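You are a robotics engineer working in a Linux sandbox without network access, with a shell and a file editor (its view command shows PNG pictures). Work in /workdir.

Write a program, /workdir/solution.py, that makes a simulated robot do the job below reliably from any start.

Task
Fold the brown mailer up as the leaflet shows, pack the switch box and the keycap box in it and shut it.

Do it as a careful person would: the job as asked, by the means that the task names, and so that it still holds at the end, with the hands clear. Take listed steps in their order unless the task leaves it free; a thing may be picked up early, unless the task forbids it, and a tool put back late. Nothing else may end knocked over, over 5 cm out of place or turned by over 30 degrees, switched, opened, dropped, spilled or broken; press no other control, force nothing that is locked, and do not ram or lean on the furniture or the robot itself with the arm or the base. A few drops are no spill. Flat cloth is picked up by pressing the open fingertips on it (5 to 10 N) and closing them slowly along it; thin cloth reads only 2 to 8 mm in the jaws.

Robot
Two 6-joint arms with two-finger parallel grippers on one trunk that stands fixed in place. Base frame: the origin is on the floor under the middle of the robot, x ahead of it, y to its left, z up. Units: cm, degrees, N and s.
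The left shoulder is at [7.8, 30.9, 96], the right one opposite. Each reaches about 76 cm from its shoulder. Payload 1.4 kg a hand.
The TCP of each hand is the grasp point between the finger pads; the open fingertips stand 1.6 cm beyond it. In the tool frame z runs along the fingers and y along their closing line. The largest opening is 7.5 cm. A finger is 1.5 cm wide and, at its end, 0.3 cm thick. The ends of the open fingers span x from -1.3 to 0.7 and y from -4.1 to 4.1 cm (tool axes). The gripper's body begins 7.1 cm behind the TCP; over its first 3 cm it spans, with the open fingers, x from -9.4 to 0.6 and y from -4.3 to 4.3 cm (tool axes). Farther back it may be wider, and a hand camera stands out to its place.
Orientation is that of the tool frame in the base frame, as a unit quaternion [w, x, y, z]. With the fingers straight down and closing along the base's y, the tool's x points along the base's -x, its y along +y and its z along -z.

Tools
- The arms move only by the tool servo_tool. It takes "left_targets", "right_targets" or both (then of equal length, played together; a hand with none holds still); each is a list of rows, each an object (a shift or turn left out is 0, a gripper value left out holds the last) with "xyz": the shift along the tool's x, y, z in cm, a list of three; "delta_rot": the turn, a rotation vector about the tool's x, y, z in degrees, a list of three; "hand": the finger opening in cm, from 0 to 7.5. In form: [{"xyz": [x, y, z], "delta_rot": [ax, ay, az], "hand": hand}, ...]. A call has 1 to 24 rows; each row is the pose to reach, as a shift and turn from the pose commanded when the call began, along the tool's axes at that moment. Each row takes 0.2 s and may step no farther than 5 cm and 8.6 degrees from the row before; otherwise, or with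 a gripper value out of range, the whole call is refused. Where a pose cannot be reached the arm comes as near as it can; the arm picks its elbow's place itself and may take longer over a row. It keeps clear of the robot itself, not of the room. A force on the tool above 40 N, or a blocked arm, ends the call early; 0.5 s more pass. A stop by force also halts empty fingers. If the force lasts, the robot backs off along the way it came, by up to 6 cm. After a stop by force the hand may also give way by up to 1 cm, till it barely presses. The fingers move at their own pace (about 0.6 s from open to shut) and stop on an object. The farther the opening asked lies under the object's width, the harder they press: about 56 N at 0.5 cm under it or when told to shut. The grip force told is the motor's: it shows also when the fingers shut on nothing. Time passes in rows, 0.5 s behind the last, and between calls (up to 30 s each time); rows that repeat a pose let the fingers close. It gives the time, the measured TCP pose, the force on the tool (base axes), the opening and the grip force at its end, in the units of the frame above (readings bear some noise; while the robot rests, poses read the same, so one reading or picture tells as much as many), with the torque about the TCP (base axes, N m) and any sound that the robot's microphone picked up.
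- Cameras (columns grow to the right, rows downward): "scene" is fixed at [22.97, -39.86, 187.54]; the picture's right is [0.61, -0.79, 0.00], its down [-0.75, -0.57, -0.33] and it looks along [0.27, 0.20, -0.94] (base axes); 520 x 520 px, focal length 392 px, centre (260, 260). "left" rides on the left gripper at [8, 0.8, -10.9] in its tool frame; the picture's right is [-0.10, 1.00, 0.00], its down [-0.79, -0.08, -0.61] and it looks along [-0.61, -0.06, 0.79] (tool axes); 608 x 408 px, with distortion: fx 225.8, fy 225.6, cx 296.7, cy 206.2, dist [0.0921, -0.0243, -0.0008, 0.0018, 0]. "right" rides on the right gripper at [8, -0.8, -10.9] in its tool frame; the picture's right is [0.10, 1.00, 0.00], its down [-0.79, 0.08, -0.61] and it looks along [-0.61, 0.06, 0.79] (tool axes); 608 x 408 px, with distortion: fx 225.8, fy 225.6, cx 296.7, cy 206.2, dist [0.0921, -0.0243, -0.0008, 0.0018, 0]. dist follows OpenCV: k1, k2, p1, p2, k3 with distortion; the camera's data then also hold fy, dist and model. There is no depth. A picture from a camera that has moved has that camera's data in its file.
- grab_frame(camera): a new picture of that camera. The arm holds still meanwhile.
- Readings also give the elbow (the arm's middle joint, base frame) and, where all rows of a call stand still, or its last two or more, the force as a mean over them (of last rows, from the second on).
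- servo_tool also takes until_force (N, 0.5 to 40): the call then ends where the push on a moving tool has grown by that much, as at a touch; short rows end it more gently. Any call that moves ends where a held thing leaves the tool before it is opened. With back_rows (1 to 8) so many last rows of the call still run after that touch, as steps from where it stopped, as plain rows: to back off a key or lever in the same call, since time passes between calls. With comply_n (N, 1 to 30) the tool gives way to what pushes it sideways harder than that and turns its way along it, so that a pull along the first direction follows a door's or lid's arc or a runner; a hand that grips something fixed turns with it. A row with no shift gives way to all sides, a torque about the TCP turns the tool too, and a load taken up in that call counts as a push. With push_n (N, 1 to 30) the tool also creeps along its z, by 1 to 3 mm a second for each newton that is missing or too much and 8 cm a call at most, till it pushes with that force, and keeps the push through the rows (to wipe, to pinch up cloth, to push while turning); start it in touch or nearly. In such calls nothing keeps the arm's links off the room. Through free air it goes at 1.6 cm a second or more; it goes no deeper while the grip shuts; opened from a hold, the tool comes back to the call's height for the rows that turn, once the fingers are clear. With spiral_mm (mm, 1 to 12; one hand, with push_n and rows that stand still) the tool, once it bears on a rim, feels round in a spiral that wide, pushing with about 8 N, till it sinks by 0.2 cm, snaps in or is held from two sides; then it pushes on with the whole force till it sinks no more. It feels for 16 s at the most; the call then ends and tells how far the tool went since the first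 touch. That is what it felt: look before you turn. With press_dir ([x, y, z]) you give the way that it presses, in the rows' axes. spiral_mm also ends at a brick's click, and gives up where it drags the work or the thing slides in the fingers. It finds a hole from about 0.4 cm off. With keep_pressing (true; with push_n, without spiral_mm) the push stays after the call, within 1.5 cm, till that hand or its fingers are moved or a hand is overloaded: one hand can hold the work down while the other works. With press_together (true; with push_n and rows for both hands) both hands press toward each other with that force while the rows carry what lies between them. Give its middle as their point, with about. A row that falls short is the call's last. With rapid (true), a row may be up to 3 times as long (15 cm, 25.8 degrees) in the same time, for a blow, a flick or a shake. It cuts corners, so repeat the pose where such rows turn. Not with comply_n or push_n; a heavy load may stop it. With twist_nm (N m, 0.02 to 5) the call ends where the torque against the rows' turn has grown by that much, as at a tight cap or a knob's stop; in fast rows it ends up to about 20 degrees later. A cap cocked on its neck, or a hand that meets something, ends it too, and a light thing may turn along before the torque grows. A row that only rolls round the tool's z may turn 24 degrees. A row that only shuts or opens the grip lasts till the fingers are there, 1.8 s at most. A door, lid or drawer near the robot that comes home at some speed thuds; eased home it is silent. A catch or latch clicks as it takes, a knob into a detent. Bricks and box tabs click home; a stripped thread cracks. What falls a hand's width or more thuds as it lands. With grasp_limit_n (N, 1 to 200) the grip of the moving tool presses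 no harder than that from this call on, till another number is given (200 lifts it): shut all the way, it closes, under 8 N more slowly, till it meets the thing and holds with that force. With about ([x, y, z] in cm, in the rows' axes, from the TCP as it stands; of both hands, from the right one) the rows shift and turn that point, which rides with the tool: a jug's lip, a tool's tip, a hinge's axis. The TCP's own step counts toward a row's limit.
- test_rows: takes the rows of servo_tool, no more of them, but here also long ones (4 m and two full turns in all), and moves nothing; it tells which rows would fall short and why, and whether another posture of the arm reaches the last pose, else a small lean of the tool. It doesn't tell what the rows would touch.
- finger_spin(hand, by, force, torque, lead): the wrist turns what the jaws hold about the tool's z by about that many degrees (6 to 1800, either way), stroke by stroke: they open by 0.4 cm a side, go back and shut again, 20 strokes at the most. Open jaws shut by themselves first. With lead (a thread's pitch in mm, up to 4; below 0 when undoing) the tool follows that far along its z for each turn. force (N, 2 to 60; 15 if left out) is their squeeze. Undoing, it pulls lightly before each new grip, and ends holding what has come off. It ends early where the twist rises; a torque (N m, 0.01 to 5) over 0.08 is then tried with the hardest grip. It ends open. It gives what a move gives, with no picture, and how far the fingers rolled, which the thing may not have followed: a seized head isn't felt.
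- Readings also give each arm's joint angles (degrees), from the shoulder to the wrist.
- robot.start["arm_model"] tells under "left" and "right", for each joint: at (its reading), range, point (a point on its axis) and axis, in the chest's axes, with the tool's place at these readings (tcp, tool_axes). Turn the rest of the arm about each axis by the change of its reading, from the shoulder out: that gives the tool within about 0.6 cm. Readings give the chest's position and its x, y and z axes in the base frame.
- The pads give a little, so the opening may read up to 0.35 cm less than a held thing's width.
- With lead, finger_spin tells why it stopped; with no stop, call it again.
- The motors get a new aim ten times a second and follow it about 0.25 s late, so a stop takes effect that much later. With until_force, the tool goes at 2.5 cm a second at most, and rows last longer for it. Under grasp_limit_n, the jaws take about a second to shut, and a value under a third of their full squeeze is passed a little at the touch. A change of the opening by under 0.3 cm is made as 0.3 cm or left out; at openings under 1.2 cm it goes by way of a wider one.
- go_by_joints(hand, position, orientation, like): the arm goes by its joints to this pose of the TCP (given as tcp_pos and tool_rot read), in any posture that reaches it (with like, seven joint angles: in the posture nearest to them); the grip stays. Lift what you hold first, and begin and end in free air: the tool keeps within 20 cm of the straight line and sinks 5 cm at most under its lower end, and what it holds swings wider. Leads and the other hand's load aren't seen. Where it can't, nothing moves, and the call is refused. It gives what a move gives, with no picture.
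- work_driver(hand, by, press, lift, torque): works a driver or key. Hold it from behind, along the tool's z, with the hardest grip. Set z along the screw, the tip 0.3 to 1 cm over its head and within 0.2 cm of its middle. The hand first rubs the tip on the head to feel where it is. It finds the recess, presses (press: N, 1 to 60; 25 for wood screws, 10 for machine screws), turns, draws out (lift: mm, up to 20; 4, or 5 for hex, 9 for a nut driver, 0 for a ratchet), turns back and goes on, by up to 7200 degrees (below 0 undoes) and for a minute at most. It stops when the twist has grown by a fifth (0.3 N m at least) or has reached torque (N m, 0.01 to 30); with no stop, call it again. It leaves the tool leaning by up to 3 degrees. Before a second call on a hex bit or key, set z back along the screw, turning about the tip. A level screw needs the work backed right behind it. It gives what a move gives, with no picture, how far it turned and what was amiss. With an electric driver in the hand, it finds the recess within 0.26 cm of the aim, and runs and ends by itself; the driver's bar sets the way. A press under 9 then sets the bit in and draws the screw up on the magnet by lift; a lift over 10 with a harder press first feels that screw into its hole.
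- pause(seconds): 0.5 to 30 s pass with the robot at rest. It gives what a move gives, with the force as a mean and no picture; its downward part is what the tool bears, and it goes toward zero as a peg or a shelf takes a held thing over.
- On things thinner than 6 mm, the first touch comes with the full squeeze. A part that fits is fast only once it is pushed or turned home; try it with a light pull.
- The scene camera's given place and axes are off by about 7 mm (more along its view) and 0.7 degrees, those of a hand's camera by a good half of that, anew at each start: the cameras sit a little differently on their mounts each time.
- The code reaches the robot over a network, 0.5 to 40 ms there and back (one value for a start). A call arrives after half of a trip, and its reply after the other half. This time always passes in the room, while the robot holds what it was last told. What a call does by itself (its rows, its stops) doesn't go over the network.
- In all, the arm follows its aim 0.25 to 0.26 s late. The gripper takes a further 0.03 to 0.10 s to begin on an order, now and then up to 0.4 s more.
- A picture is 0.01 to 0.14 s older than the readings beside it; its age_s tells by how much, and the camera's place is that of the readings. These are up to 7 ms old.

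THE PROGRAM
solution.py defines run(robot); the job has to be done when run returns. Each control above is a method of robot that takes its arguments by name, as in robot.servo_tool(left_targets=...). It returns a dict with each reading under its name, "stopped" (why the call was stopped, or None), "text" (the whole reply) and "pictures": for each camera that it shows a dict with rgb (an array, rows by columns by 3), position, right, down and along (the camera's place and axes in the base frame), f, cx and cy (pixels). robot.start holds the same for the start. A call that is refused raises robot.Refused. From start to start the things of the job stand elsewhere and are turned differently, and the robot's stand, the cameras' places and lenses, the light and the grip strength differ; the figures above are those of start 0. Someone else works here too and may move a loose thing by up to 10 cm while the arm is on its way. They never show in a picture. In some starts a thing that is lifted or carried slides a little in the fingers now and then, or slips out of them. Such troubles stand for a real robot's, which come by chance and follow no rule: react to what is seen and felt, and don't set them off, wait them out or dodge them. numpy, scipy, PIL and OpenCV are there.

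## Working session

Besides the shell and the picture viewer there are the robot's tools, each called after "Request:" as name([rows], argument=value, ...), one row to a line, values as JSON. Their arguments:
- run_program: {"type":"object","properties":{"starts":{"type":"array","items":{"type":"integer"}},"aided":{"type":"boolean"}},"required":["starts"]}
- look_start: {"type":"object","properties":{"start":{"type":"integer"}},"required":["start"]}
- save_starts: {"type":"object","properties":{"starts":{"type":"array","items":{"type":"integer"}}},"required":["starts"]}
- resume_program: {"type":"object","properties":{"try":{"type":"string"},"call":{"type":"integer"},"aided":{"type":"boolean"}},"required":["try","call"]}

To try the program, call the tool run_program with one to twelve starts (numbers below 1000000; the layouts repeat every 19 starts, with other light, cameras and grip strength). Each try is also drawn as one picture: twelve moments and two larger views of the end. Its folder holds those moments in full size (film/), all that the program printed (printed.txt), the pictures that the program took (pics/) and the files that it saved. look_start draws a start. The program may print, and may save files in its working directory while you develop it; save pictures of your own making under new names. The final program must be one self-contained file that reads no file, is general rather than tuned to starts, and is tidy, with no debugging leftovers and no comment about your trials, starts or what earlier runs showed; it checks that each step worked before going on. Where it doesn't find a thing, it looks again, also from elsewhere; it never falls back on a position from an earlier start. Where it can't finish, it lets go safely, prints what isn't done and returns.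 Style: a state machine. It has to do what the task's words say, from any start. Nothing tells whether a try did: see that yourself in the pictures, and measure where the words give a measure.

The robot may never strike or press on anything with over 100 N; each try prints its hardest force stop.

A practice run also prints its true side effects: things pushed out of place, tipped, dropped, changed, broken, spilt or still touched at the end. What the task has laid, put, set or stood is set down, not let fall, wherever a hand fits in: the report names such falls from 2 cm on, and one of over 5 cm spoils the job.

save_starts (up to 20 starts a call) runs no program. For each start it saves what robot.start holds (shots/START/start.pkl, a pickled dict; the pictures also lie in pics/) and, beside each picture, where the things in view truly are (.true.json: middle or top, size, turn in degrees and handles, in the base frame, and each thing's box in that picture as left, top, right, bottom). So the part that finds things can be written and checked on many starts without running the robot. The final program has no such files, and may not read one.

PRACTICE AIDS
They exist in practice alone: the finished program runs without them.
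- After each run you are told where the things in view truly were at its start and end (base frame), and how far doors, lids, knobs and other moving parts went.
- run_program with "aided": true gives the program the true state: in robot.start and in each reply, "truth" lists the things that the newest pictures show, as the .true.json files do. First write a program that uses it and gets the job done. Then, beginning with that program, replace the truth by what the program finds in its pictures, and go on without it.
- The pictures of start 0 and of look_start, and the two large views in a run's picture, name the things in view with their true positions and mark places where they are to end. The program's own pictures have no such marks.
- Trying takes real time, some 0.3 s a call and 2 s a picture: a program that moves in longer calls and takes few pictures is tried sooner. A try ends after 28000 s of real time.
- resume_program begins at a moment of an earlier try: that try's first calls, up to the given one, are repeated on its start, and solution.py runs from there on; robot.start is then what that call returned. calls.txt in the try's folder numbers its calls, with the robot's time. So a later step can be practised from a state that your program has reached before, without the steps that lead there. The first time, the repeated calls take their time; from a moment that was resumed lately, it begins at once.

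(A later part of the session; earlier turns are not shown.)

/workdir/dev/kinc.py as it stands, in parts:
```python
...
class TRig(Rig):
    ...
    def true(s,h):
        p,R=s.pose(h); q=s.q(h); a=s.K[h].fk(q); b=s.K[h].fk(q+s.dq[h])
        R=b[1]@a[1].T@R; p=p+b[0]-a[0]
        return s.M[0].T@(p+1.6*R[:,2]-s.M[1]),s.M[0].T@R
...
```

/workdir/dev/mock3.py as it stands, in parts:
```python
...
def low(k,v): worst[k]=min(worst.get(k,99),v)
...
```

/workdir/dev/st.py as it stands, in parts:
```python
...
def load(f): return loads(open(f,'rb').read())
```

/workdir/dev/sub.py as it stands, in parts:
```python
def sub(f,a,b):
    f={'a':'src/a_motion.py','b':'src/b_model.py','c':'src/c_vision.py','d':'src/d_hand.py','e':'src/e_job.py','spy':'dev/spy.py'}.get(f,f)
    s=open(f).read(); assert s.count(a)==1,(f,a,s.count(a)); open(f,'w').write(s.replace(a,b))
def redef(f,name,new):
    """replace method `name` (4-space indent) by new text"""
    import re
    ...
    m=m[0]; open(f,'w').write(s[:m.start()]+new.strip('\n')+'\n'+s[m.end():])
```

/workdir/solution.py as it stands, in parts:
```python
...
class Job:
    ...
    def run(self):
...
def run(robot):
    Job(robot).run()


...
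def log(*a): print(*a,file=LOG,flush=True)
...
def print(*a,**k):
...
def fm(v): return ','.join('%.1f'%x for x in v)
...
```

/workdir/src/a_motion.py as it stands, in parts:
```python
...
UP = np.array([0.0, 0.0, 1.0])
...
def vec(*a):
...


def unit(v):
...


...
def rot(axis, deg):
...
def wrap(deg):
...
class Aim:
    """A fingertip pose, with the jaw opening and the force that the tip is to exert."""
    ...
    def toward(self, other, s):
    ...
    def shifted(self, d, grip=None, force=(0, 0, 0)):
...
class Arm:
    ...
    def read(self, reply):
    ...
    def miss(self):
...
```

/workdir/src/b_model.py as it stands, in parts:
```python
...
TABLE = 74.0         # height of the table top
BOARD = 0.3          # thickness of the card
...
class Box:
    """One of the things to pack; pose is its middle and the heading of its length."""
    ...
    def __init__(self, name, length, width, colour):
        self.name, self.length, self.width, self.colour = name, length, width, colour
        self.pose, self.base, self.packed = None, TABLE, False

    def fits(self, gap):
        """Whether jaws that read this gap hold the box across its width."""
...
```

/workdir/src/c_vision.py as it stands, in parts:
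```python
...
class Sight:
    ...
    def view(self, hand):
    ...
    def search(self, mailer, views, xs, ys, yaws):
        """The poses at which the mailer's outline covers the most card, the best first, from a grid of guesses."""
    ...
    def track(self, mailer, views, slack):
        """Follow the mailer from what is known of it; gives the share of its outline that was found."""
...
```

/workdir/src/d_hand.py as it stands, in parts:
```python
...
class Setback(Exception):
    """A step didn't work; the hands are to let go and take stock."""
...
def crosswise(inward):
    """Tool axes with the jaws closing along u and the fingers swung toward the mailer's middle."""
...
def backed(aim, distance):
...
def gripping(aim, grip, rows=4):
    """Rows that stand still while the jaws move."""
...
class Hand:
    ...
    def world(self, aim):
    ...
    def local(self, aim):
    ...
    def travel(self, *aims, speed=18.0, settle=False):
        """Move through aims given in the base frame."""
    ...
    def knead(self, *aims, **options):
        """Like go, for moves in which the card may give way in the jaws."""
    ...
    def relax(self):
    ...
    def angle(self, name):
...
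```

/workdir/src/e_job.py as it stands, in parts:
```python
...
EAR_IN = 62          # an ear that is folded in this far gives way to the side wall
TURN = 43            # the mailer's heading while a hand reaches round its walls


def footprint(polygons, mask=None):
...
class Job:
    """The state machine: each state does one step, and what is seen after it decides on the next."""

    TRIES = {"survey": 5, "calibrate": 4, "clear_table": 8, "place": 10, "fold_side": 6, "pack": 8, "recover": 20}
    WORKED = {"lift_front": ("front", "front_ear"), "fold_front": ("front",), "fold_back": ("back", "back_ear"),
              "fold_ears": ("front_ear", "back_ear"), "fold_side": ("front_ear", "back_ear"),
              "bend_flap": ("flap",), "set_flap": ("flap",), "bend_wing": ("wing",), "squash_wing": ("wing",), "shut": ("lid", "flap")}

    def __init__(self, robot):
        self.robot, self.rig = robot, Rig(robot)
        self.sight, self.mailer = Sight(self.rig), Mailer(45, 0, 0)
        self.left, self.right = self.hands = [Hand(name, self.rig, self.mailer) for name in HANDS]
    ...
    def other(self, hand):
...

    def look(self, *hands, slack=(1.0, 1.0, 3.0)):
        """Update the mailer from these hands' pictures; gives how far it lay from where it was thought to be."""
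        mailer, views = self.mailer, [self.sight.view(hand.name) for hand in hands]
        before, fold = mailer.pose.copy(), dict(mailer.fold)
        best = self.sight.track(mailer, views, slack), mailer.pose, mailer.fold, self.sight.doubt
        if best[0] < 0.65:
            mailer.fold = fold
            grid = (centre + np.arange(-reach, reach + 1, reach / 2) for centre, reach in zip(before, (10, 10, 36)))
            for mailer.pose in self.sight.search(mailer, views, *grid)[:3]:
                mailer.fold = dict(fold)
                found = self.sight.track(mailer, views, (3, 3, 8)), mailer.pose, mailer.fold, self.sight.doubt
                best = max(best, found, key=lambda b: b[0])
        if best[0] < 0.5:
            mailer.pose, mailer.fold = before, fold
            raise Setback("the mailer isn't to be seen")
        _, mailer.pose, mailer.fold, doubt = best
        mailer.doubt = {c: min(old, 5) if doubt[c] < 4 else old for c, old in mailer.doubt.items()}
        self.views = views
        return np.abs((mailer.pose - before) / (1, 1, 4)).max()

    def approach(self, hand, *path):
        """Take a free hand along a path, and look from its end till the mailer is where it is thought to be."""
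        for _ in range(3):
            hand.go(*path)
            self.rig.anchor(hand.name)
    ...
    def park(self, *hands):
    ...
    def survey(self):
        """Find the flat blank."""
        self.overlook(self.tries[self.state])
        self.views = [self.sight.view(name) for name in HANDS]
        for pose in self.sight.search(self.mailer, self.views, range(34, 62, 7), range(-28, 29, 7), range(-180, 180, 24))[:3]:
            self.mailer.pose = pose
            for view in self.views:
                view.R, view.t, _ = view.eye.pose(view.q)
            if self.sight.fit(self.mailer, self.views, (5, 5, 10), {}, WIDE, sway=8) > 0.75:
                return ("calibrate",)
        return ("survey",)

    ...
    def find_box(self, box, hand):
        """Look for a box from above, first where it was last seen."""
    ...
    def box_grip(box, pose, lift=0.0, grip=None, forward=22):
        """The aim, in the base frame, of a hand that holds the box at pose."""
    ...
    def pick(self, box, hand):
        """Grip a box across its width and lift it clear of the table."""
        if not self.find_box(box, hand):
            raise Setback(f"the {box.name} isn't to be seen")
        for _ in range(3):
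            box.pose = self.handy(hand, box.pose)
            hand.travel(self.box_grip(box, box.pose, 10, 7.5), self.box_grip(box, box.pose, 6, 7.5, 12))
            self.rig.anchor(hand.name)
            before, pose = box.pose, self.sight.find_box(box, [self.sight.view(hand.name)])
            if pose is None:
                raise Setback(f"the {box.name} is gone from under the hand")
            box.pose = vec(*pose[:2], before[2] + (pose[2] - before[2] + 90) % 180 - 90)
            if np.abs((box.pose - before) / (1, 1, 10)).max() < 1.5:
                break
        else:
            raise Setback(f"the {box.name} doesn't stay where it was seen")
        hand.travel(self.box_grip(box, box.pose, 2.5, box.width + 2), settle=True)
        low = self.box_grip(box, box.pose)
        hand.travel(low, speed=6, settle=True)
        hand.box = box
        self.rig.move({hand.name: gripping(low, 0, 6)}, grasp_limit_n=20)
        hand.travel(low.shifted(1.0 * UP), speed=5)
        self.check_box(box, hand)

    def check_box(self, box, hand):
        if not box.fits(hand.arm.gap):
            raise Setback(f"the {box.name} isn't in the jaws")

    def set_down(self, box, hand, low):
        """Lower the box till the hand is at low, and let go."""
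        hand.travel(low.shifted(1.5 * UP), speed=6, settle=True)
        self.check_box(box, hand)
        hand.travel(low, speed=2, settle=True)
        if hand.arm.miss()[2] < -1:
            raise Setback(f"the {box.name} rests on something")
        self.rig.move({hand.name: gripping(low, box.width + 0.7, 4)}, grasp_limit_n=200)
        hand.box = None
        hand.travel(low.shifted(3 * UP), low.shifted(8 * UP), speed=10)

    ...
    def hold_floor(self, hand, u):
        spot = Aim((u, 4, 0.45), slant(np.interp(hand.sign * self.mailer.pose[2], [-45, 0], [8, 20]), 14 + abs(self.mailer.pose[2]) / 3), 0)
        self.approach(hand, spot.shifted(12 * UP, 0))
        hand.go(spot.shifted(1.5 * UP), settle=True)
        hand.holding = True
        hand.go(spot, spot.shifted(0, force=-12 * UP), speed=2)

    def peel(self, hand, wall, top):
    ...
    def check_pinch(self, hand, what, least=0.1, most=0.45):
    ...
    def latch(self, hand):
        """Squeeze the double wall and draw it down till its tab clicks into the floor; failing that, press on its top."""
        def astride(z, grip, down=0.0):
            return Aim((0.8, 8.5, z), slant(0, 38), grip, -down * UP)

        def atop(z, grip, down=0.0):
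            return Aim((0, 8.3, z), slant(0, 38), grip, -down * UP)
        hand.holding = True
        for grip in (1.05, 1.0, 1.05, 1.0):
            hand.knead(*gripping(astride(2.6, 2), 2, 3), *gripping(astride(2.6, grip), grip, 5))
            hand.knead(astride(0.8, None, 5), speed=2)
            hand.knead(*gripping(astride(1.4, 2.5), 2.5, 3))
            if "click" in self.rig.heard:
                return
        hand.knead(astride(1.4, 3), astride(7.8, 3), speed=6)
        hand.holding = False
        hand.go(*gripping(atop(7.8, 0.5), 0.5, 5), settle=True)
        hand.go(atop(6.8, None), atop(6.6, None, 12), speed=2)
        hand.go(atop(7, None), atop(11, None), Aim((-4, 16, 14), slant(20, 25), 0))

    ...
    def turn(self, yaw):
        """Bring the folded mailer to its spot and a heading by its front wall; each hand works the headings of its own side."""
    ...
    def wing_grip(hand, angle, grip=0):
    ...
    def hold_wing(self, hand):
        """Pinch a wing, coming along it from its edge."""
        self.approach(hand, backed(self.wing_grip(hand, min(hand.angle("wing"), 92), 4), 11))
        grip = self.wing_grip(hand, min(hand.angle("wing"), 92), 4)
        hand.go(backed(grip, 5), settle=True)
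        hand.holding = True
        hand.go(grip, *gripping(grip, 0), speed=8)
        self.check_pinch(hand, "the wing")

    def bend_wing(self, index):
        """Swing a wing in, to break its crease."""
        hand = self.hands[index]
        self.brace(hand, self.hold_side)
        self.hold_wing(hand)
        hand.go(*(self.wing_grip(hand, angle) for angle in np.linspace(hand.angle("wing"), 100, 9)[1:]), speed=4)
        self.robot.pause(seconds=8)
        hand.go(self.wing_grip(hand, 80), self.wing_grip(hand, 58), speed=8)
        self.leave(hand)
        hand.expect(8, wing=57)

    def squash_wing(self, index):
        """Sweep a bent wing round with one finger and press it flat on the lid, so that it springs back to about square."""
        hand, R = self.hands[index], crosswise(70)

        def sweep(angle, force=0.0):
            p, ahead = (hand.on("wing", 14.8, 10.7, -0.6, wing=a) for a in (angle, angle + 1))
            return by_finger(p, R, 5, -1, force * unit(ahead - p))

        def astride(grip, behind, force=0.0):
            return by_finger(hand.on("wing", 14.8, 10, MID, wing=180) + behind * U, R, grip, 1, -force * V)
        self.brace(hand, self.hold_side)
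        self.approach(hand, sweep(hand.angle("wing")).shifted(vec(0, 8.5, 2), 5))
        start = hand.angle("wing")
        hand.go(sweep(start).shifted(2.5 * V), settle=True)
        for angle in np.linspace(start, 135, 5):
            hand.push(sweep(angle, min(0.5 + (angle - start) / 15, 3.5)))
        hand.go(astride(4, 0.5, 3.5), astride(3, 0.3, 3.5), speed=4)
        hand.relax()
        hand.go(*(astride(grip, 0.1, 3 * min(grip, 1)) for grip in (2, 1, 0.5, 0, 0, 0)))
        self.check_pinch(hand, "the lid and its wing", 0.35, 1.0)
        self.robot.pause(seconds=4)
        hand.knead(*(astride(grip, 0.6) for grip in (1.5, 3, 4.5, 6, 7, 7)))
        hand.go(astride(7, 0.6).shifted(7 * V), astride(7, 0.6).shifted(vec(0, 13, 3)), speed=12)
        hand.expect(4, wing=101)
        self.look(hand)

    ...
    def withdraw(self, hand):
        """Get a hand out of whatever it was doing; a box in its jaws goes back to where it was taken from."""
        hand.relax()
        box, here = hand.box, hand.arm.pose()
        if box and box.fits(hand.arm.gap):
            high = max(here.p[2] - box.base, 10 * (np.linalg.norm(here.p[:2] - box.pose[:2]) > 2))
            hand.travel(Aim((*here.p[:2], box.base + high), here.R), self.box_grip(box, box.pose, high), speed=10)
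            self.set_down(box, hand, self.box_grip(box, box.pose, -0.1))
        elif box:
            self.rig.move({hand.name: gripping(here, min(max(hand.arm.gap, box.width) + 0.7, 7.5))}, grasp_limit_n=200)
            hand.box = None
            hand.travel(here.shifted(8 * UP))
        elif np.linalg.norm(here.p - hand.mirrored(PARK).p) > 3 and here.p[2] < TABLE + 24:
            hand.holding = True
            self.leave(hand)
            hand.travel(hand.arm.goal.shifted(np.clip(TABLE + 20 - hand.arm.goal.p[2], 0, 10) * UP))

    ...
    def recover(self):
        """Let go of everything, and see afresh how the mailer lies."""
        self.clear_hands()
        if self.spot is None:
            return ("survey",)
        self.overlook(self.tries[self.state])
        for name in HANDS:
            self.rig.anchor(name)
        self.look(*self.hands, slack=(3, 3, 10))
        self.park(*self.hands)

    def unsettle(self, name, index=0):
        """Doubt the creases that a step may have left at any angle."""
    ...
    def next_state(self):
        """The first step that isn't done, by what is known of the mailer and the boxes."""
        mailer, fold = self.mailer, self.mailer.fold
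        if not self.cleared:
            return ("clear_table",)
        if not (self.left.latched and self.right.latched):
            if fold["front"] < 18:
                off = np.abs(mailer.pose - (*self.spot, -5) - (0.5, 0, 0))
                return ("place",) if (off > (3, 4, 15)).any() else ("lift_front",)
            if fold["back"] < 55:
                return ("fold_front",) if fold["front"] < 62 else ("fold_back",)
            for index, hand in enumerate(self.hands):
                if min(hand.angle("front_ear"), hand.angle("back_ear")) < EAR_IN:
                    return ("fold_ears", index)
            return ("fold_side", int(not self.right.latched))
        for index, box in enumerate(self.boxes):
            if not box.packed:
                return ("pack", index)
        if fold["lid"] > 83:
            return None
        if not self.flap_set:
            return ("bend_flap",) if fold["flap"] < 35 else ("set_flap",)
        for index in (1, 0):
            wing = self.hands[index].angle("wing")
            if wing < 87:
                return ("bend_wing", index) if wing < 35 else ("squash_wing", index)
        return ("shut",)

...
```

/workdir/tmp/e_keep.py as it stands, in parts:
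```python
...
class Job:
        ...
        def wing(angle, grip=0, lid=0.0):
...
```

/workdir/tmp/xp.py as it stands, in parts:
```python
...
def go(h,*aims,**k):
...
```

```bash
cd /workdir; cat dev/mk dev/lg dev/tr dev/sub.py; cat dev/spy.py; cat tmp/xl.py; nproc; free -g | head -2
```

```text
#!/bin/bash
# mk CHEAT UNTIL [statefile] [experiment]
cd /workdir; cat src/[a-z]_*.py dev/spy.py $4 > solution.py
python3 - "$@" >> solution.py <<'P'
import sys
a=sys.argv[1:]+['']*3
print('CHEAT=',int(a[0] or 0)); print('UNTIL=',repr(a[1])); print('STATE=',open(a[2],'rb').read() if a[2] else None)
P
python3 -m py_compile solution.py
#!/usr/bin/env python3
# lg PREFIX : one compact line per run
import sys,glob,re
for R in sorted(glob.glob(f'/workdir/runs/{sys.argv[1]}*')):
    o=[];L=open(R+'/log.txt').read().split('\n')
    for l in L:
        if l.startswith('=='):
            m=re.match(r'== (\w+) ?(\d)? ?call (\d+)',l); o.append(''.join(w[:2] for w in m[1].split('_'))+(m[2] or '')+'@'+m[3])
        elif 'SAY' in l: o.append('<'+l.split(None,1)[1][:70]+'>')
        elif l.startswith(('END','FAIL')): o.append(l[:200])
        elif re.match(r'  look.* d[-0-9.,]+!',l):
            m=re.match(r'  look (\d+) \w+ (q\S+) (d\S+)',l)
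            if not o[-1].startswith('!'+m[1]): o.append('!'+m[1]+m[2]+m[3][:-1])
    print(R[14:],' '.join(o)[:int((sys.argv+[900])[2])])
#!/bin/bash
# tr RUN FROM TO : compact trace
cd /workdir; R=$(ls -d runs/*$1* | tail -1); awk -v a=${2:-0} -v b=${3:-9999} '$1>=a&&$1<=b' $R/trace.txt | grep -v -E "go_b" | sed -E 's/ f\([^)]*\)//g; s/ +/ /g; s/-0\.0/0/g; s/0\.0/0/g' | awk '{m=""; for(i=1;i<=NF;i++) if($i~/^M/){m=$i; if(m==p) $i=""; p=m} print}' | sed -E 's/ +/ /g' | grep -v -E "grab $" | cut -c1-130
def sub(f,a,b):
    f={'a':'src/a_motion.py','b':'src/b_model.py','c':'src/c_vision.py','d':'src/d_hand.py','e':'src/e_job.py','spy':'dev/spy.py'}.get(f,f)
    s=open(f).read(); assert s.count(a)==1,(f,a,s.count(a)); open(f,'w').write(s.replace(a,b))
def redef(f,name,new):
    """replace method `name` (4-space indent) by new text"""
    import re
    f={'a':'src/a_motion.py','b':'src/b_model.py','c':'src/c_vision.py','d':'src/d_hand.py','e':'src/e_job.py'}.get(f,f)
    s=open(f).read(); m=list(re.finditer(r'(    @staticmethod\n)?    def '+name+r'\(.*?\n(?=\n?(    def |    @|    # --|\n\S|\n\n|\Z))',s,re.S)); assert len(m)==1,(name,len(m))
    m=m[0]; open(f,'w').write(s[:m.start()]+new.strip('\n')+'\n'+s[m.end():])


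import pickle,io,traceback,copy,time,sys
LOG=open('log.txt','w')
def log(*a): print(*a,file=LOG,flush=True)
_print=print
def print(*a,**k):
    if not k: _print('  SAY',JOB.robot.n,*a,file=LOG,flush=True)
    _print(*a,**k)
np.set_printoptions(suppress=True,linewidth=200,precision=1)
TN={'front wall':'front','back wall':'back','lid':'lid','tuck flap':'flap'}
for _s,_t in (('left','+'),('right','-')):
    TN.update({f'{_s} outer wall':'outer'+_t,f'{_s} wall top':'top'+_t,f'{_s} inner wall':'inner'+_t,f'{_s} front ear':'front_ear'+_t,f'{_s} back ear':'back_ear'+_t,f'{_s} lid wing':'wing'+_t})
AB={'front':'F','back':'B','lid':'L','flap':'T'}
for _t in '+-': AB.update({'outer'+_t:'o'+_t,'top'+_t:'t'+_t,'inner'+_t:'i'+_t,'front_ear'+_t:'fe'+_t,'back_ear'+_t:'be'+_t,'wing'+_t:'w'+_t})
def fm(v): return ','.join('%.1f'%x for x in v)
class Spy:
    def __init__(s,r,n=0):
        s.r=r; s.n=n; s.start=r.start; s.Refused=r.Refused; s.T={}; s.note(r.start); s.shown={}; s.pics=[]; s.trace=open('trace.txt','w')
    def note(s,r):
        for t in r.get('truth') or []: s.T[t['name']]=t
        if r.get('truth'): s.fresh={t['name'] for t in r['truth']}
    def folds(s): return {TN[n[13:]]:t['now'] for n,t in s.T.items() if n[13:] in TN and n in s.fresh}
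    def pose(s):
        t=s.T['brown mailer']; return vec(*t['centre'][:2],wrap(t['yaw']+90))
    def tsum(s,full=False):
        t=s.T.get('brown mailer')
        if not t: return ''
        o=f"M{t['centre'][0]},{t['centre'][1]},{wrap(t['yaw']+90):.0f}"+(f" t{t['tilt']}" if t['tilt'] else '')
        for k,v in sorted(s.folds().items()):
            if abs(v-s.shown.get(k,0))>1.6 or full and abs(v)>1.6 and k[:3] not in('top',): o+=f" {AB[k]}={v:.0f}"; s.shown[k]=v
        return o
    def __getattr__(s,k):
        f=getattr(s.r,k)
        def g(**a):
            s.n+=1; r=f(**a); s.note(r)
            if k=='grab_frame': s.pics.append((s.n,a['camera']))
            odd=[l[:150] for l in r['text'].split('\n') if not l.startswith(('left_','right_','time_s','chest','left joints allow','right joints allow','stops so far','taken','grasp limit','The grip')) and l]
            if odd: log('  call',s.n,odd)
            fr=sys._getframe(1); nm=[]
            while fr:
                if isinstance(fr.f_locals.get('self'),Job) and fr.f_code.co_name in Job.__dict__ and fr.f_code.co_name not in('step','run'): nm.append(f'{fr.f_code.co_name}:{fr.f_lineno}')
                fr=fr.f_back
            o=''
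            if k=='servo_tool':
                for h in JOB.hands:
                    if h.name+'_targets' in a:
                        arm=copy.copy(h.arm); arm.read(r); p=h.local(arm.pose()).p
                        o+=f" {h.name[0]}({fm(p)}) e({fm(p-h.here().p)}) g{arm.gap:.2f}"
                        if FORCE:
                            Jm=arm.fk(arm.q)[2][:3]; w=1/(arm.STIFFNESS*arm.PLAY)
                            ff=np.linalg.lstsq(Jm.T*w[:,None],w*arm.STIFFNESS*(arm.q_goal-arm.q+arm.effort),rcond=None)[0]+arm.goal.force
                            o+=f" f({fm(h.local(Aim(p,np.eye(3),0,ff)).force)})"
            print(s.n,nm[0] if nm else '',k[:4] if k!='servo_tool' else '',o,s.tsum(),file=s.trace,flush=True)
            if k=='pause' and PEEK: peek('pause')
            return r
        return g
PEEK=0; FORCE=0
_correct=Arm.correct
def correct(a):
    log('  corr',a.name[0],JOB.robot.n,'e',' '.join('%.2f'%x for x in np.degrees(a.q_goal-a.q)),'lead',fm(a.lead)); _correct(a)
if 0: Arm.correct=correct
def peek(tag,*cams):
    for c in cams or ('scene',): JOB.robot.grab_frame(camera=c)
    log('  peek',JOB.robot.n,tag,JOB.robot.tsum(True))
CLS=dict(Job=Job,Rig=Rig,Arm=Arm,Aim=Aim,Hand=Hand,Sight=Sight,Eye=Eye,View=View,Mailer=Mailer,Box=Box)
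def dumps(o):
    b=io.BytesIO(); p=pickle.Pickler(b); p.persistent_id=lambda x: 'robot' if isinstance(x,Spy) else x.__name__ if isinstance(x,type) and x.__name__ in CLS else None
    p.dump(o); return b.getvalue()
def loads(b,robot=None):
    u=pickle.Unpickler(io.BytesIO(b)); u.persistent_load=lambda k: robot if k=='robot' else CLS[k]; return u.load()
_track=Sight.track
def track(S,m,views,slack):
    spy=JOB.robot; rec=dumps(dict(m=m,slack=slack,eyes=S.eyes,pics=spy.pics[-len(views):],pose=spy.T and spy.pose()+getattr(S,"OFF",0),fold=spy.folds(),state=JOB.state)); t0=time.time()
    q=_track(S,m,views,slack); o=f"  look {spy.n} {''.join(v.eye.arm.name[0] for v in views)} q{q:.2f}"
    if spy.T:
        open(f'look{spy.n:03d}.pk','wb').write(rec)
        d=m.pose-spy.pose()-getattr(S,'OFF',0); d[2]=wrap(d[2]); bad=np.abs(d/(.8,.8,3)).max()>1; o+=f" d{fm(d)}"+'!'*int(bad)
        if bad and CHEAT: m.pose=spy.pose()+getattr(S,'OFF',0)
        for c,v in spy.folds().items():
            e=m.fold[c]-v
            if abs(e)>5: o+=f" {AB[c]}{m.fold[c]:.0f}/{v:.0f}"+'!'*int(abs(e)>9)
            if abs(e)>9 and CHEAT: m.fold[c]=v; m.doubt.setdefault(c,5)
        if CHEAT: q=max(q,.9)
    else: o+=' '+fm(m.pose)+''.join(f' {AB[c]}{m.fold[c]:.0f}' for c in m.doubt if m.doubt[c]>2)
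    log(o); return q
Sight.track=track
_find=Sight.find_box
def find(S,box,views):
    p=_find(S,box,views); t=JOB.robot.T.get(box.name)
    log('  box',JOB.robot.n,box.name[:3],None if p is None else fm(p) if not t else 'd'+fm([*(p[:2]-t['centre'][:2]),(p[2]-t['yaw']+90)%180-90])); return p
Sight.find_box=find
_fit=Sight.fit
def fit(S,m,views,*a,**k):
    q=_fit(S,m,views,*a,**k)
    if k.get('learn'):
        if JOB.robot.T: S.OFF=m.pose-JOB.robot.pose(); S.OFF[2]=wrap(S.OFF[2]); log('  off',fm(S.OFF))
        log('  calib',len(views),'q%.2f'%q,'pose',fm(m.pose),'sway',fm(10*np.percentile([np.linalg.norm(v.eye.pose(v.q)[1]-v.t) for v in views],[50,100])),'mm',fm(np.percentile([np.degrees(np.linalg.norm(log_rot(v.eye.pose(v.q)[0]@v.R.T))) for v in views],[50,100])),'deg')
        log('   ',*[fm(np.degrees(e.arm.offset))+' mount '+fm(e.error[:3]*10) for e in S.eyes.values()])
    elif k.get('sway',1)>5 and q<.75: log('  weak',JOB.robot.n,round(q,2))
    return q
Sight.fit=fit
_step=Job.step
def step(J):
    spy=J.robot; log('==',*J.state,'call',spy.n,'t%.0f'%J.rig.reply['time_s'],spy.tsum(True))
    if J.state[0]!='calibrate': open(f'st{spy.n:03d}.st','wb').write(dumps((J,spy.n,spy.T)))
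    if J.state[0]==UNTIL: J.state=None; return
    _step(J)
Job.step=step
def run(robot):
    global JOB
    spy=Spy(robot)
    if STATE:
        JOB,spy.n,T=loads(STATE,spy); spy.T={**T,**spy.T}; JOB.rig.reply=robot.start; [(h.__dict__.setdefault('box',None),h.arm.__dict__.setdefault('slack',False)) for h in JOB.hands]; JOB.__dict__.setdefault('flap_set',JOB.mailer.fold['flap']>65)
    else: JOB=Job(spy)
    try: globals().get('XP',Job.run)(JOB); log('END',spy.n,spy.tsum(True),*[f"{b.name[:3]} {fm(spy.T[b.name]['centre'])}" for b in JOB.boxes if b.name in spy.T])
    except Exception as e:
        log('FAIL',spy.n,type(e).__name__,str(e)[:150],[f'{f.name}:{f.lineno}' for f in traceback.extract_tb(e.__traceback__)[4:]],spy.tsum(True))
        for c in ('left','right','scene'): robot.grab_frame(camera=c)
def ang(J,tag=''):
    f=J.robot.folds(); s='-' if J.state[1] else '+'
    h=J.hands[J.state[1]]; o,t,i=(f.get(k+s,np.nan) for k in ('outer','top','inner'))
    d=[(5.77,o),(.7,o+t),(5.88,o+t+i)]
    v=8.85+sum(l*polar(a)[0] for l,a in d); z=.15+sum(l*polar(a)[1] for l,a in d)
    log('  A',J.robot.n,tag,f"{o:.1f} {t:.1f} {i:.1f} tab {v:.2f},{z:.2f} B{f.get('back',0):.1f}",'p',fm(h.local(h.arm.pose()).p),'g%.2f'%h.arm.gap,'N',J.rig.reply[h.name+'_grip_force'],J.rig.heard)
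2
               total        used        free      shared  buff/cache   available
Mem:               3           0           3           0           0           3
```

```bash
cd /workdir; grep -h "  look" runs/09[5-9]*/log.txt runs/10*/log.txt | awk '{q=substr($4,2); bad=($5 ~ /!/); b=int(q*10); n[b,bad]++} END{for(b=0;b<10;b++) print b/10, n[b,0]+0, n[b,1]+0}'; grep "  look" runs/095*/log.txt | grep -E "d[-0-9.,]+!" | awk '{q=substr($5,2); if (q>0.5) print}' | cut -c6-110 | head -30; cat dev/mock3.py | head -60
```

```text
0 0 10
0.1 0 37
0.2 0 17
0.3 0 18
0.4 0 8
0.5 0 1
0.6 2 1
0.7 2 6
0.8 42 7
0.9 156 13
095_start4/log.txt:  look 323 l q0.58 d0.4,-1.4,-0.1! w+-18/-13
095_start4/log.txt:  look 326 l q0.74 d-4.7,-2.7,-92.1! w+-18/-13
095_start4/log.txt:  look 341 lr q0.64 d-0.7,-0.8,-179.9! L10/1
095_start4/log.txt:  look 347 l q0.75 d0.3,-1.2,1.8!
095_start4/log.txt:  look 350 l q0.86 d-0.4,-1.6,-0.3! L8/2
095_start4/log.txt:  look 350 l q0.92 d-0.3,-1.6,-0.4! L12/2!
095_start4/log.txt:  look 353 l q0.91 d0.7,-2.5,0.8!
095_start4/log.txt:  look 362 lr q0.93 d-0.7,-1.2,-0.4!
095_start4/log.txt:  look 368 l q0.93 d0.5,-2.5,0.3!
095_start4/log.txt:  look 371 l q0.75 d0.7,-2.5,0.3!
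095_start4/log.txt:  look 383 lr q0.91 d-0.7,-1.4,-0.6!
095_start4/log.txt:  look 389 l q0.84 d-1.9,-1.1,-0.7! L18/2!
095_start4/log.txt:  look 403 lr q0.91 d-0.6,-1.2,-1.0!
095_start4/log.txt:  look 409 l q0.95 d0.1,-2.2,0.2!
095_start4/log.txt:  look 421 lr q0.92 d-0.7,-1.2,-0.5!
095_start4/log.txt:  look 427 l q0.87 d0.6,-2.3,0.6!
095_start4/log.txt:  look 441 lr q0.91 d-1.0,-1.3,-0.5!
095_start4/log.txt:  look 447 l q0.93 d1.3,-2.8,0.9! L-7/2
095_start4/log.txt:  look 450 l q0.94 d0.7,-2.5,0.5!
095_start4/log.txt:  look 464 lr q0.90 d-0.7,-1.2,-0.8!
095_start8/log.txt:  look 346 l q0.76 d1.7,-1.1,1.9! w+-23/-16
095_start8/log.txt:  look 349 l q0.84 d0.9,-0.0,2.8! w+-23/-17
095_start8/log.txt:  look 349 l q0.84 d0.9,-0.0,2.9! w+-23/-17
095_start8/log.txt:  look 349 l q0.75 d1.1,-0.2,1.7! w+-23/-17
095_start8/log.txt:  look 425 l q0.84 d0.8,-0.5,1.5! L-5/2
095_start8/log.txt:  look 428 l q0.93 d1.0,-0.7,1.5! L-5/2
095_start8/log.txt:  look 486 l q0.87 d0.8,-0.6,0.8! L-6/1
095_start8/log.txt:  look 523 l q0.75 d0.6,-0.9,0.3! w+-12/-17
import sys,pickle,os,json,numpy as np
sys.path.insert(0,'/workdir/dev')
src=open('/workdir/dev/mock.py').read().split("os.makedirs")[0]; exec(src)
os.makedirs('/workdir/tmp/mock',exist_ok=True); os.chdir('/workdir/tmp/mock')
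G={'__name__':'sol'}; exec(compile(open('/workdir/solution.py').read(),'solution.py','exec'),G)
from hand import *
import cv2
I=int(sys.argv[1]); TR={}
for c in('scene','left','right'): TR.update({t['name']:t for t in json.load(open(f'/workdir/shots/{I}/pics/000_{c}.true.json'))['things']})
PT={}
for n,(_,_,_,o) in G['PANELS'].items():
    o=np.array(o,'f4'); g=np.stack(np.meshgrid(*[np.linspace(a,b,int((b-a)/.5)+2) for a,b in zip(o.min(0),o.max(0))]),-1).reshape(-1,2)
    g=g[[cv2.pointPolygonTest(o,(float(a),float(b)),True)>-.05 for a,b in g]]; PT[n]=np.c_[g,np.full(len(g),.15)]
now={}; worst={}; cmd=G['Arm'].command; send=G['Rig'].send; grip={}
NF=2*len(FING); H=-np.r_[FING[:,2],FING[:,2]]
def wrist(a,p,R):
    J=a.fk(a.q_goal+a.offset)[2]; ax=J[3:,4]; W=p+R@np.array([-4.4,0,-18.03])
    if ax[:2]@(W[:2]-a.points[0][:2])+30*ax[2]<0: ax=-ax
    return cyl(W+3*ax,W+8.8*ax,3)
prev={}
def low(k,v): worst[k]=min(worst.get(k,99),v)
SH=max([t['centre'][1]+t['size'][0]/2 for n,t in TR.items() if 't-shirt' in n] or [-40])
def command(a,aim):
    r=cmd(a,aim)
    if aim.grip is not None: grip[a.name]=aim.grip
    p,R,_=a.fk(a.q_goal+a.offset); now[a.name]=P=np.vstack([handpts(a.name,p,R,grip.get(a.name,a.gap)),wrist(a,p,R)])
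    if len(now)==2: low('hands',gap(now['left'][::2],now['right'][::2])-2)
    low(a.name[0]+':table',P[NF:,2].min()-74.7)
    low(a.name[0]+':trunk',np.hypot(np.maximum(P[:,0]-15,0),np.maximum(np.abs(P[:,2]-88)-1,0)).min()-3)
    low(a.name[0]+':shirt',np.hypot(np.maximum(P[:,1]-SH,0),np.maximum(P[:,2]-78,0)).min())
    e=np.degrees(np.linalg.norm(G['log_rot'](R.T@aim.R))); d=np.linalg.norm(p-aim.p)
    if e>4: low(a.name[0]+':ik',-e)
    qd=np.degrees(a.q_goal)
    if qd[2]<50: low(a.name[0]+":elbow",qd[2]-50)
    if abs(qd[3])>81: low(a.name[0]+':wrist',81-abs(qd[3]))
    if d>.2: low(a.name[0]+':ikp',-d)
    J=G['JOB']; Rb,tb=J.mailer.place()
    if J.state and J.state[0]!='place': check(a.name,(P-tb)@Rb,J)
    return r
def check(nm,Q,J):
    tf=cKDTree(Q[:NF][H>3.1]); tbody=cKDTree(Q[NF:])
    for n,(r_,t_) in J.mailer.frames().items():
        X=PT[n]@r_.T+t_
        low(nm[0]+'B:'+G['AB'].get(n,n),tbody.query(X,distance_upper_bound=3)[0].min())
        if len(sys.argv)>2: low(nm[0]+'f:'+G['AB'].get(n,n),tf.query(X,distance_upper_bound=3)[0].min()+.3)
def send2(g,rows,o):
    send(g,rows,o)
    w={k:round(float(v),1) for k,v in worst.items() if v<.9}; old=dict(prev); prev.clear(); prev.update(w); w={k:v for k,v in w.items() if v<old.get(k,9)-.25}
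    fr=sys._getframe(1)
    while not(isinstance(fr.f_locals.get('self'),G['Job'])): fr=fr.f_back
    if w: G['log'](f' {fr.f_code.co_name}:{fr.f_lineno}',*[f'{k}={v}' for k,v in w.items()])
    worst.clear()
G['Arm'].command=command; G['Rig'].send=send2
Job,Sight=G['Job'],G['Sight']; vec=G['vec']
def survey(J):
    t=TR['brown mailer']; J.mailer.pose=vec(*t['centre'][:2],G['wrap'](t['yaw']+90)); return ('calibrate',)
def spot(J):
    for b in J.boxes: b.pose=vec(*TR[b.name]['centre'][:2],TR[b.name]['yaw'])
    C=G['CELLS']; J.free=np.uint8((C[...,0]>32)&(C[...,0]<74)&(C[...,1]>SH)&(C[...,1]<SH+80)); J.spot=vec(46,max(0,SH+29)); J.views=[]
Job.survey=survey; Job.choose_spot=spot; Job.look=lambda *a,**k:0; Job.check_pinch=Job.check_box=lambda *a:None
```

```bash
cd /workdir; cp -r src src_bak_0540; cat > tmp/ed.py <<'EOF'
exec(open('dev/sub.py').read())
redef('e','look','''
    def look(self, *hands, slack=(1.0, 1.0, 3.0)):
        """Update the mailer from these hands' pictures; gives how far it lay from where it was thought to be."""
        mailer, views = self.mailer, [self.sight.view(hand.name) for hand in hands]
        before, fold = mailer.pose.copy(), dict(mailer.fold)
        best = self.sight.track(mailer, views, slack), mailer.pose, mailer.fold, self.sight.doubt
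        nearby = [centre + np.arange(-reach, reach + 1, reach / 2) for centre, reach in zip(before, (10, 10, 36))]
        for grid in (nearby, ANYWHERE)[:len(hands)]:
            if best[0] < 0.75:
                mailer.fold = fold
                for mailer.pose in self.sight.search(mailer, views, *grid)[:3]:
                    mailer.fold = dict(fold)
                    found = self.sight.track(mailer, views, (3, 3, 8)), mailer.pose, mailer.fold, self.sight.doubt
                    best = max(best, found, key=lambda b: b[0])
        shift = np.abs(wrap(best[1] - before) / (1, 1, 4)).max()
        if best[0] < (0.55 if shift < 3 else 0.7):
            mailer.pose, mailer.fold = before, fold
            raise Setback("the mailer isn't to be seen")
        _, mailer.pose, mailer.fold, doubt = best
        mailer.pose[2] = wrap(mailer.pose[2])
        mailer.doubt = {c: min(old, 5) if doubt[c] < 4 else old for c, old in mailer.doubt.items()}
        self.views = views
        return shift
''')
sub('e','self.views, range(34, 62, 7), range(-28, 29, 7), range(-180, 180, 24))[:3]','self.views, *ANYWHERE)[:3]')
sub('e','''reaches round its walls
''','''reaches round its walls
ANYWHERE = range(34, 69, 7), range(-28, 29, 7), range(-180, 180, 24)      # guesses at the mailer's x, y and heading
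''')
redef('e','leave','''
    def let_go(self, hand):
        """Open the jaws a little and draw the hand back along its fingers."""
        here, hand.holding = hand.here(), False
        here = here.shifted(0, 0 if hand.arm.gap < 0.08 else min(hand.arm.gap + 2.3, 7.5))
        hand.relax()
        hand.knead(here, here, here, backed(here, 1), backed(here, 10), speed=12)

    def leave(self, hand):
        if hand.holding:
            self.let_go(hand)
''')
sub('e','''            hand.holding = True
            self.leave(hand)
            hand.travel(hand.arm.goal''','''            self.let_go(hand)
            hand.travel(hand.arm.goal''')
sub('e','''        hand.holding = True
        for grip in (1.05''','''        for grip in (1.05''')
sub('e','''            if "click" in self.rig.heard:
                return
        hand.knead(astride(1.4, 3), astride(7.8, 3), speed=6)
        hand.holding = False
''','''            if "click" in self.rig.heard:
                hand.holding = True
                return
        hand.knead(astride(1.4, 3), astride(7.8, 3), speed=6)
''')
sub('e','''        hand.holding = True
        hand.go(grip, *gripping(grip, 0), speed=8)
        self.check_pinch(hand, "the wing")''','''        hand.go(grip, *gripping(grip, 0), speed=8)
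        self.check_pinch(hand, "the wing")''')
sub('e','''self.wing_grip(hand, 58), speed=8)
        self.leave(hand)''','''self.wing_grip(hand, 58), speed=8)
        self.let_go(hand)''')
sub('e','"the lid and its wing", 0.35, 1.0','"the lid and its wing", 0.28, 1.1')
sub('e','''                if min(hand.angle("front_ear"), hand.angle("back_ear")) < EAR_IN:''','''                if hand.angle("outer") < 25 and min(hand.angle("front_ear"), hand.angle("back_ear")) < EAR_IN:''')
sub('e','"recover": 20}','"recover": 5}')
sub('e','''        self.look(*self.hands, slack=(3, 3, 10))
        self.park(*self.hands)
''','''        self.look(*self.hands, slack=(3, 3, 10))
        self.park(*self.hands)
        self.tries[self.state] = 0
''')
# boxes
sub('e','''        hand.travel(low.shifted(1.0 * UP), speed=5)
        self.check_box(box, hand)
''','''        self.check_box(box, hand)
        pose = self.sight.find_box(box, [self.sight.view(hand.name)])
        if pose is not None and np.linalg.norm(pose[:2] - box.pose[:2]) > 1.6:
            raise Setback(f"the {box.name} isn't held at its middle")
        hand.travel(low.shifted(1.0 * UP), speed=5)
        self.check_box(box, hand)
''')
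redef('e','pack','''
    @staticmethod
    def over(u, v, z, tilt):
        """The aim of a hand that holds a box along the mailer's length, with the box's bottom at z."""
        return Aim((u, v, z + 0.85), rot(V, -tilt) @ crosswise(22))

    def way_in(self, box, hand):
        """Aims in the base frame that take a box from over its place to the mailer's side, round the lid and its wing."""
        start, end = hand.local(self.box_grip(box, box.pose, 7)), self.over(-5, 15, 8, 15)
        way = [start]
        if start.p[0] > 0:
            for share in np.linspace(0.2, 1, 5):
                aim = start.toward(self.over(min(start.p[0], 5.5), 23.7, 7, 15), share)
                lid = vec(5.5, np.clip(aim.p[1], -12.7, 12.7), aim.p[2])
                way.append(aim.shifted(unit(aim.p - lid) * max(11 - np.linalg.norm(aim.p - lid), 0)))
        return [hand.world(aim) for aim in way + [end]]

    def check_packed(self, box, hand):
        """Look into the mailer, and note whether the box lies there."""
        self.approach(hand, self.over(-5, 15, 11, 15).shifted(0, 7.5), self.over(-2, 4, 11, 15))
        box.base = TABLE + self.filled()
        pose = self.sight.find_box(box, self.views)
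        box.packed = pose is not None and (np.abs(hand.local(self.box_grip(box, pose)).p[:2]) < (3.5, 6)).all()
        if not box.packed:
            box.base = TABLE
        hand.go(self.over(-6, 14, 13, 15))

    def filled(self):
        return BOARD + Box.HEIGHT * sum(box.packed for box in self.boxes)

    def pack(self, index):
        """Turn the mailer so that the wrist clears its lid, and lay a box in its middle."""
        box, hand = self.boxes[index], self.hands[index]
        self.turn(hand.sign * TURN)
        self.park(self.other(hand))
        if box.astray:
            self.check_packed(box, hand)
        if not box.packed:
            self.pick(box, hand)
            box.astray = True
            hand.travel(*self.way_in(box, hand), speed=14)
            self.approach(hand, self.over(-2, 4, 8, 15))
            self.check_box(box, hand)
            hand.go(self.over(0, 0, 7, 8), settle=True)
            self.set_down(box, hand, hand.world(self.over(0, 0, self.filled(), 5)))
            self.check_packed(box, hand)
''')
sub('e','''        self.approach(hand, self.over(-5, 15, 11, 15).shifted(0, 7.5), self.over(-2, 4, 11, 15))
''','''        self.approach(hand, self.over(-2, 4, 11, 15).shifted(0, 7.5))
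''')
sub('e','''        if box.astray:
            self.check''','''        if box.astray:
            hand.go(self.over(-6, 14, 13, 15))
            self.check''')
sub('b','''        self.pose, self.base, self.packed = None, TABLE, False
''','''        self.pose, self.base, self.packed = None, TABLE, False
        self.astray = False              # whether it has been carried off and may lie in the mailer
''')
sub('e','''            high = max(here.p[2] - box.base, 10 * (np.linalg.norm(here.p[:2] - box.pose[:2]) > 2))
            hand.travel(Aim((*here.p[:2], box.base + high), here.R), self.box_grip(box, box.pose, high), speed=10)
            self.set_down(box, hand, self.box_grip(box, box.pose, -0.1))
''','''            if np.linalg.norm(here.p[:2] - box.pose[:2]) > 2:
                way = self.way_in(box, hand) if box.astray else [self.box_grip(box, box.pose, 7)]
                nearest = np.argmin([np.linalg.norm(aim.p - here.p) for aim in way])
                hand.travel(Aim((*here.p[:2], TABLE + 9), here.R), *way[nearest::-1], speed=10)
            self.set_down(box, hand, self.box_grip(box, box.pose, -0.1), anyhow=True)
''')
sub('e','''    def set_down(self, box, hand, low):
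        """Lower the box till the hand is at low, and let go."""''','''    def set_down(self, box, hand, low, anyhow=False):
        """Lower the box till the hand is at low, and let go; with anyhow, also where the box comes to rest sooner."""''')
sub('e','''        if hand.arm.miss()[2] < -1:''','''        if hand.arm.miss()[2] < -1 and not anyhow:''')
sub('spy',"[(h.__dict__.setdefault('box',None),h.arm.__dict__.setdefault('slack',False)) for h in JOB.hands];","[(h.__dict__.setdefault('box',None),h.arm.__dict__.setdefault('slack',False)) for h in JOB.hands]; [b.__dict__.setdefault('astray',False) for b in JOB.boxes];")
EOF
python3 tmp/ed.py; sed -n '60,$p' dev/mock3.py; dev/mk 1 ""; for i in 4 8; do python3 dev/mock3.py $i >/dev/null; sed -n '/== pack 0/,/== bend_flap/p' tmp/mock/log.txt | head -30; done
```

```text
Job.survey=survey; Job.choose_spot=spot; Job.look=lambda *a,**k:0; Job.check_pinch=Job.check_box=lambda *a:None
Sight.fit=lambda *a,**k:1; Sight.find_box=lambda S,b,v:b.pose
class FV:
    def __init__(s,e): s.eye=e; s.q=e.arm.q; s.t=e.pose(s.q)[1]
Sight.view=lambda S,h: FV(S.eyes[h])
cal=Job.calibrate
def calibrate(J):
    J.views=[J.sight.view('left')]*2; return cal(J)
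Job.calibrate=calibrate
G['Rig'].heard=property(lambda s:'click',lambda s,v:None)
G['Arm'].miss=lambda a:np.zeros(3)
m=Mock(I); m.start['truth']=[]
G['run'](m)
print(open('log.txt').read().replace('\n ',' |'))
== pack 0 call 180 t0 
 carry:1243 lB:L=0.4 lB:T=0.7 lB:w+=0.5
== pack 0 call 207 t0 
== pack 0 call 230 t0 
== pack 0 call 253 t0 
== pack 0 call 276 t0 
== pack 0 call 299 t0 
== pack 0 call 322 t0 
== pack 0 call 345 t0 
== pack 0 call 368 t0 
  SAY 371 Not done: the switch box isn't packed; the keycap box isn't packed; the mailer isn't shut
END 371 
== pack 0 call 187 t0 
 carry:1243 lB:L=0.4 lB:T=0.7 lB:w+=0.5
== pack 0 call 214 t0 
== pack 0 call 237 t0 
== pack 0 call 260 t0 
== pack 0 call 283 t0 
== pack 0 call 306 t0 
== pack 0 call 329 t0 
== pack 0 call 352 t0 
== pack 0 call 375 t0 
  SAY 378 Not done: the switch box isn't packed; the keycap box isn't packed; the mailer isn't shut
END 378 
```

```bash
cd /workdir; cat > tmp/ed.py <<'EOF'
exec(open('dev/sub.py').read())
redef('e','check_packed','''
    def check_packed(self, box, hand, felt=False):
        """Look into the mailer, and note whether the box lies there; felt tells that the hand has set it down there."""
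        box.base, box.packed = TABLE + self.filled(), felt
        self.approach(hand, self.over(-2, 4, 11, 15).shifted(0, 7.5))
        pose = self.sight.find_box(box, self.views)
        if pose is not None:
            box.packed = (np.abs(hand.local(self.box_grip(box, pose)).p[:2]) < (3.5, 6)).all()
        hand.go(self.over(-6, 14, 13, 15))
''')
sub('e','''        if not box.packed:
            self.pick(box, hand)
''','''        if not box.packed:
            box.base = TABLE
            self.pick(box, hand)
''')
sub('e','''5)))
            self.check_packed(box, hand)''','''5)))
            self.check_packed(box, hand, felt=True)''')
sub('dev/mock3.py',"Sight.find_box=lambda S,b,v:b.pose","Sight.find_box=lambda S,b,v:b.pose if b.base==74 else None")
EOF
python3 tmp/ed.py; dev/mk 1 ""; for i in $(seq 0 18); do python3 dev/mock3.py $i >/dev/null; echo $i $(sed -n '/== pack 0/,/== bend_flap/p' tmp/mock/log.txt | grep -v -E "^==|carry|box " | head -8 | cut -c1-80); done
```

```text
0
1 pick:1022 r:elbow=-28.0
2 pick:1022 r:elbow=-7.1 pick:1032 r:shirt=0.7 pick:1034 r:shirt=0.1
3 pack:1488 l:trunk=0.7
4
5
6
7
8
9
10
11
12 pick:1022 r:elbow=-0.8 pick:1034 r:shirt=0.5
13
14
15 pick:1022 r:elbow=-13.4 pick:1034 r:shirt=0.7
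16 pick:1032 r:trunk=0.7 pack:1488 r:trunk=0.6
17
18
```

```bash
cd /workdir; cat > tmp/xp.py <<'EOF'

def XP(J):
    UNT=globals(); J.run(); log('BOX',*[fm(b.pose) for b in J.boxes],'spot',fm(J.spot),'from',*[fm(vec(*t['centre'][:2],t['yaw'])) for t in map(sys.modules['__main__'].TR.get,('switch box','keycap box'))])
EOF
dev/mk 1 place "" tmp/xp.py; sed -i "s/^UNTIL=.*/UNTIL='lift_front'/" solution.py; for i in $(seq 0 18); do python3 dev/mock3.py $i >/dev/null; echo $i $(grep BOX tmp/mock/log.txt); done; python3 -c "
import json
for t in json.load(open('shots/2/pics/000_scene.true.json'))['things']:
    if 'mailer' not in t['name']: print(t['name'],t.get('centre'),t.get('size'),t.get('top'))"
```

```text
0 BOX 49.0,32.0,3.0 46.2,-34.2,161.0 spot 46.0,0.0 from 48.4,21.3,-147.0 46.2,-34.2,161.0
1 BOX 41.6,42.0,-6.0 58.0,-17.0,19.0 spot 46.0,6.2 from 41.6,42.0,-6.0 43.0,-14.0,79.0
2 BOX 37.6,38.4,-55.0 56.5,-18.5,8.0 spot 46.0,6.2 from 37.6,38.4,-55.0 44.9,-15.7,8.0
3 BOX 32.0,27.0,64.0 36.8,-28.8,11.0 spot 46.0,0.0 from 32.0,27.0,64.0 36.8,-28.8,11.0
4 BOX 52.0,30.5,-22.0 44.5,-32.0,8.0 spot 46.0,0.0 from 50.5,25.8,-172.0 44.3,-28.6,38.0
5 BOX 40.0,32.0,4.0 37.9,-34.7,-22.0 spot 46.0,0.0 from 39.6,17.6,-26.0 37.9,-34.7,-22.0
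6 BOX 40.0,30.5,11.0 40.0,-30.5,-6.0 spot 46.0,0.0 from 38.7,27.8,11.0 39.7,-25.6,-6.0
7 BOX 38.7,35.5,1.0 40.0,-30.5,-27.0 spot 46.0,0.0 from 38.7,35.5,1.0 37.2,-21.1,3.0
8 BOX 55.0,29.0,-27.0 52.0,-32.0,-5.0 spot 46.0,0.0 from 53.2,27.2,153.0 52.0,-28.7,-35.0
9 BOX 40.2,36.6,-78.0 40.0,-30.5,-6.0 spot 46.0,0.0 from 40.2,36.6,-78.0 40.3,-12.5,-126.0
10 BOX 44.5,32.0,4.0 44.5,-32.0,9.0 spot 46.0,0.0 from 45.2,25.1,-26.0 44.7,-24.9,-111.0
11 BOX 55.0,29.0,-44.0 48.6,-30.8,-7.0 spot 46.0,0.0 from 51.0,26.3,136.0 48.6,-30.8,-7.0
12 BOX 53.3,37.1,-90.0 56.5,-23.0,12.0 spot 46.0,1.2 from 53.3,37.1,-90.0 52.7,-15.3,132.0
13 BOX 52.0,30.5,-33.0 47.8,-29.6,25.0 spot 46.0,0.0 from 49.1,27.0,-63.0 47.8,-29.6,25.0
14 BOX 40.0,30.5,16.0 35.9,-25.5,-23.0 spot 46.0,0.0 from 42.2,24.4,-14.0 35.9,-25.5,-23.0
15 BOX 43.0,42.5,65.0 58.0,-23.0,4.0 spot 46.0,1.2 from 41.8,37.8,-115.0 40.2,-19.6,4.0
16 BOX 34.4,26.3,19.0 31.9,-25.0,150.0 spot 46.0,0.0 from 34.4,26.3,19.0 31.9,-25.0,150.0
17 BOX 38.2,32.5,-99.0 49.0,-30.5,1.0 spot 46.0,0.0 from 38.2,32.5,-99.0 44.1,-20.6,31.0
18 BOX 40.0,30.5,19.0 44.5,-32.0,1.0 spot 46.0,0.0 from 43.2,23.0,169.0 44.4,-28.8,-149.0
switch box [37.6, 38.4, 74.8] [9.0, 4.6, 1.7] None
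keycap box [44.9, -15.7, 74.8] [8.5, 4.0, 1.7] None
screen spray [39.0, 60.6, 79.5] [3.0, 3.0, 10.2] None
air blower [38.5, 67.3, 79.8] [4.0, 4.0, 10.8] None
red lens brush [38.0, 73.8, 78.8] [2.0, 2.0, 8.9] None
putty pot [47.5, 63.3, 76.9] [5.0, 5.0, 5.0] None
folded teal t-shirt [51.4, -37.6, 76.9] [28.6, 37.2, 2.0] None
lens fluid bottle [48.0, 70.3, 77.4] [1.6, 1.6, 6.1] None
swab tube [47.0, 75.6, 78.5] [2.6, 2.6, 8.2] None
folded black t-shirt [53.1, -37.1, 74.9] [28.6, 37.2, 2.0] None
cleaning caddy [48.3, 67.8, 75.2] [20.6, 30.6, 2.4] None
```

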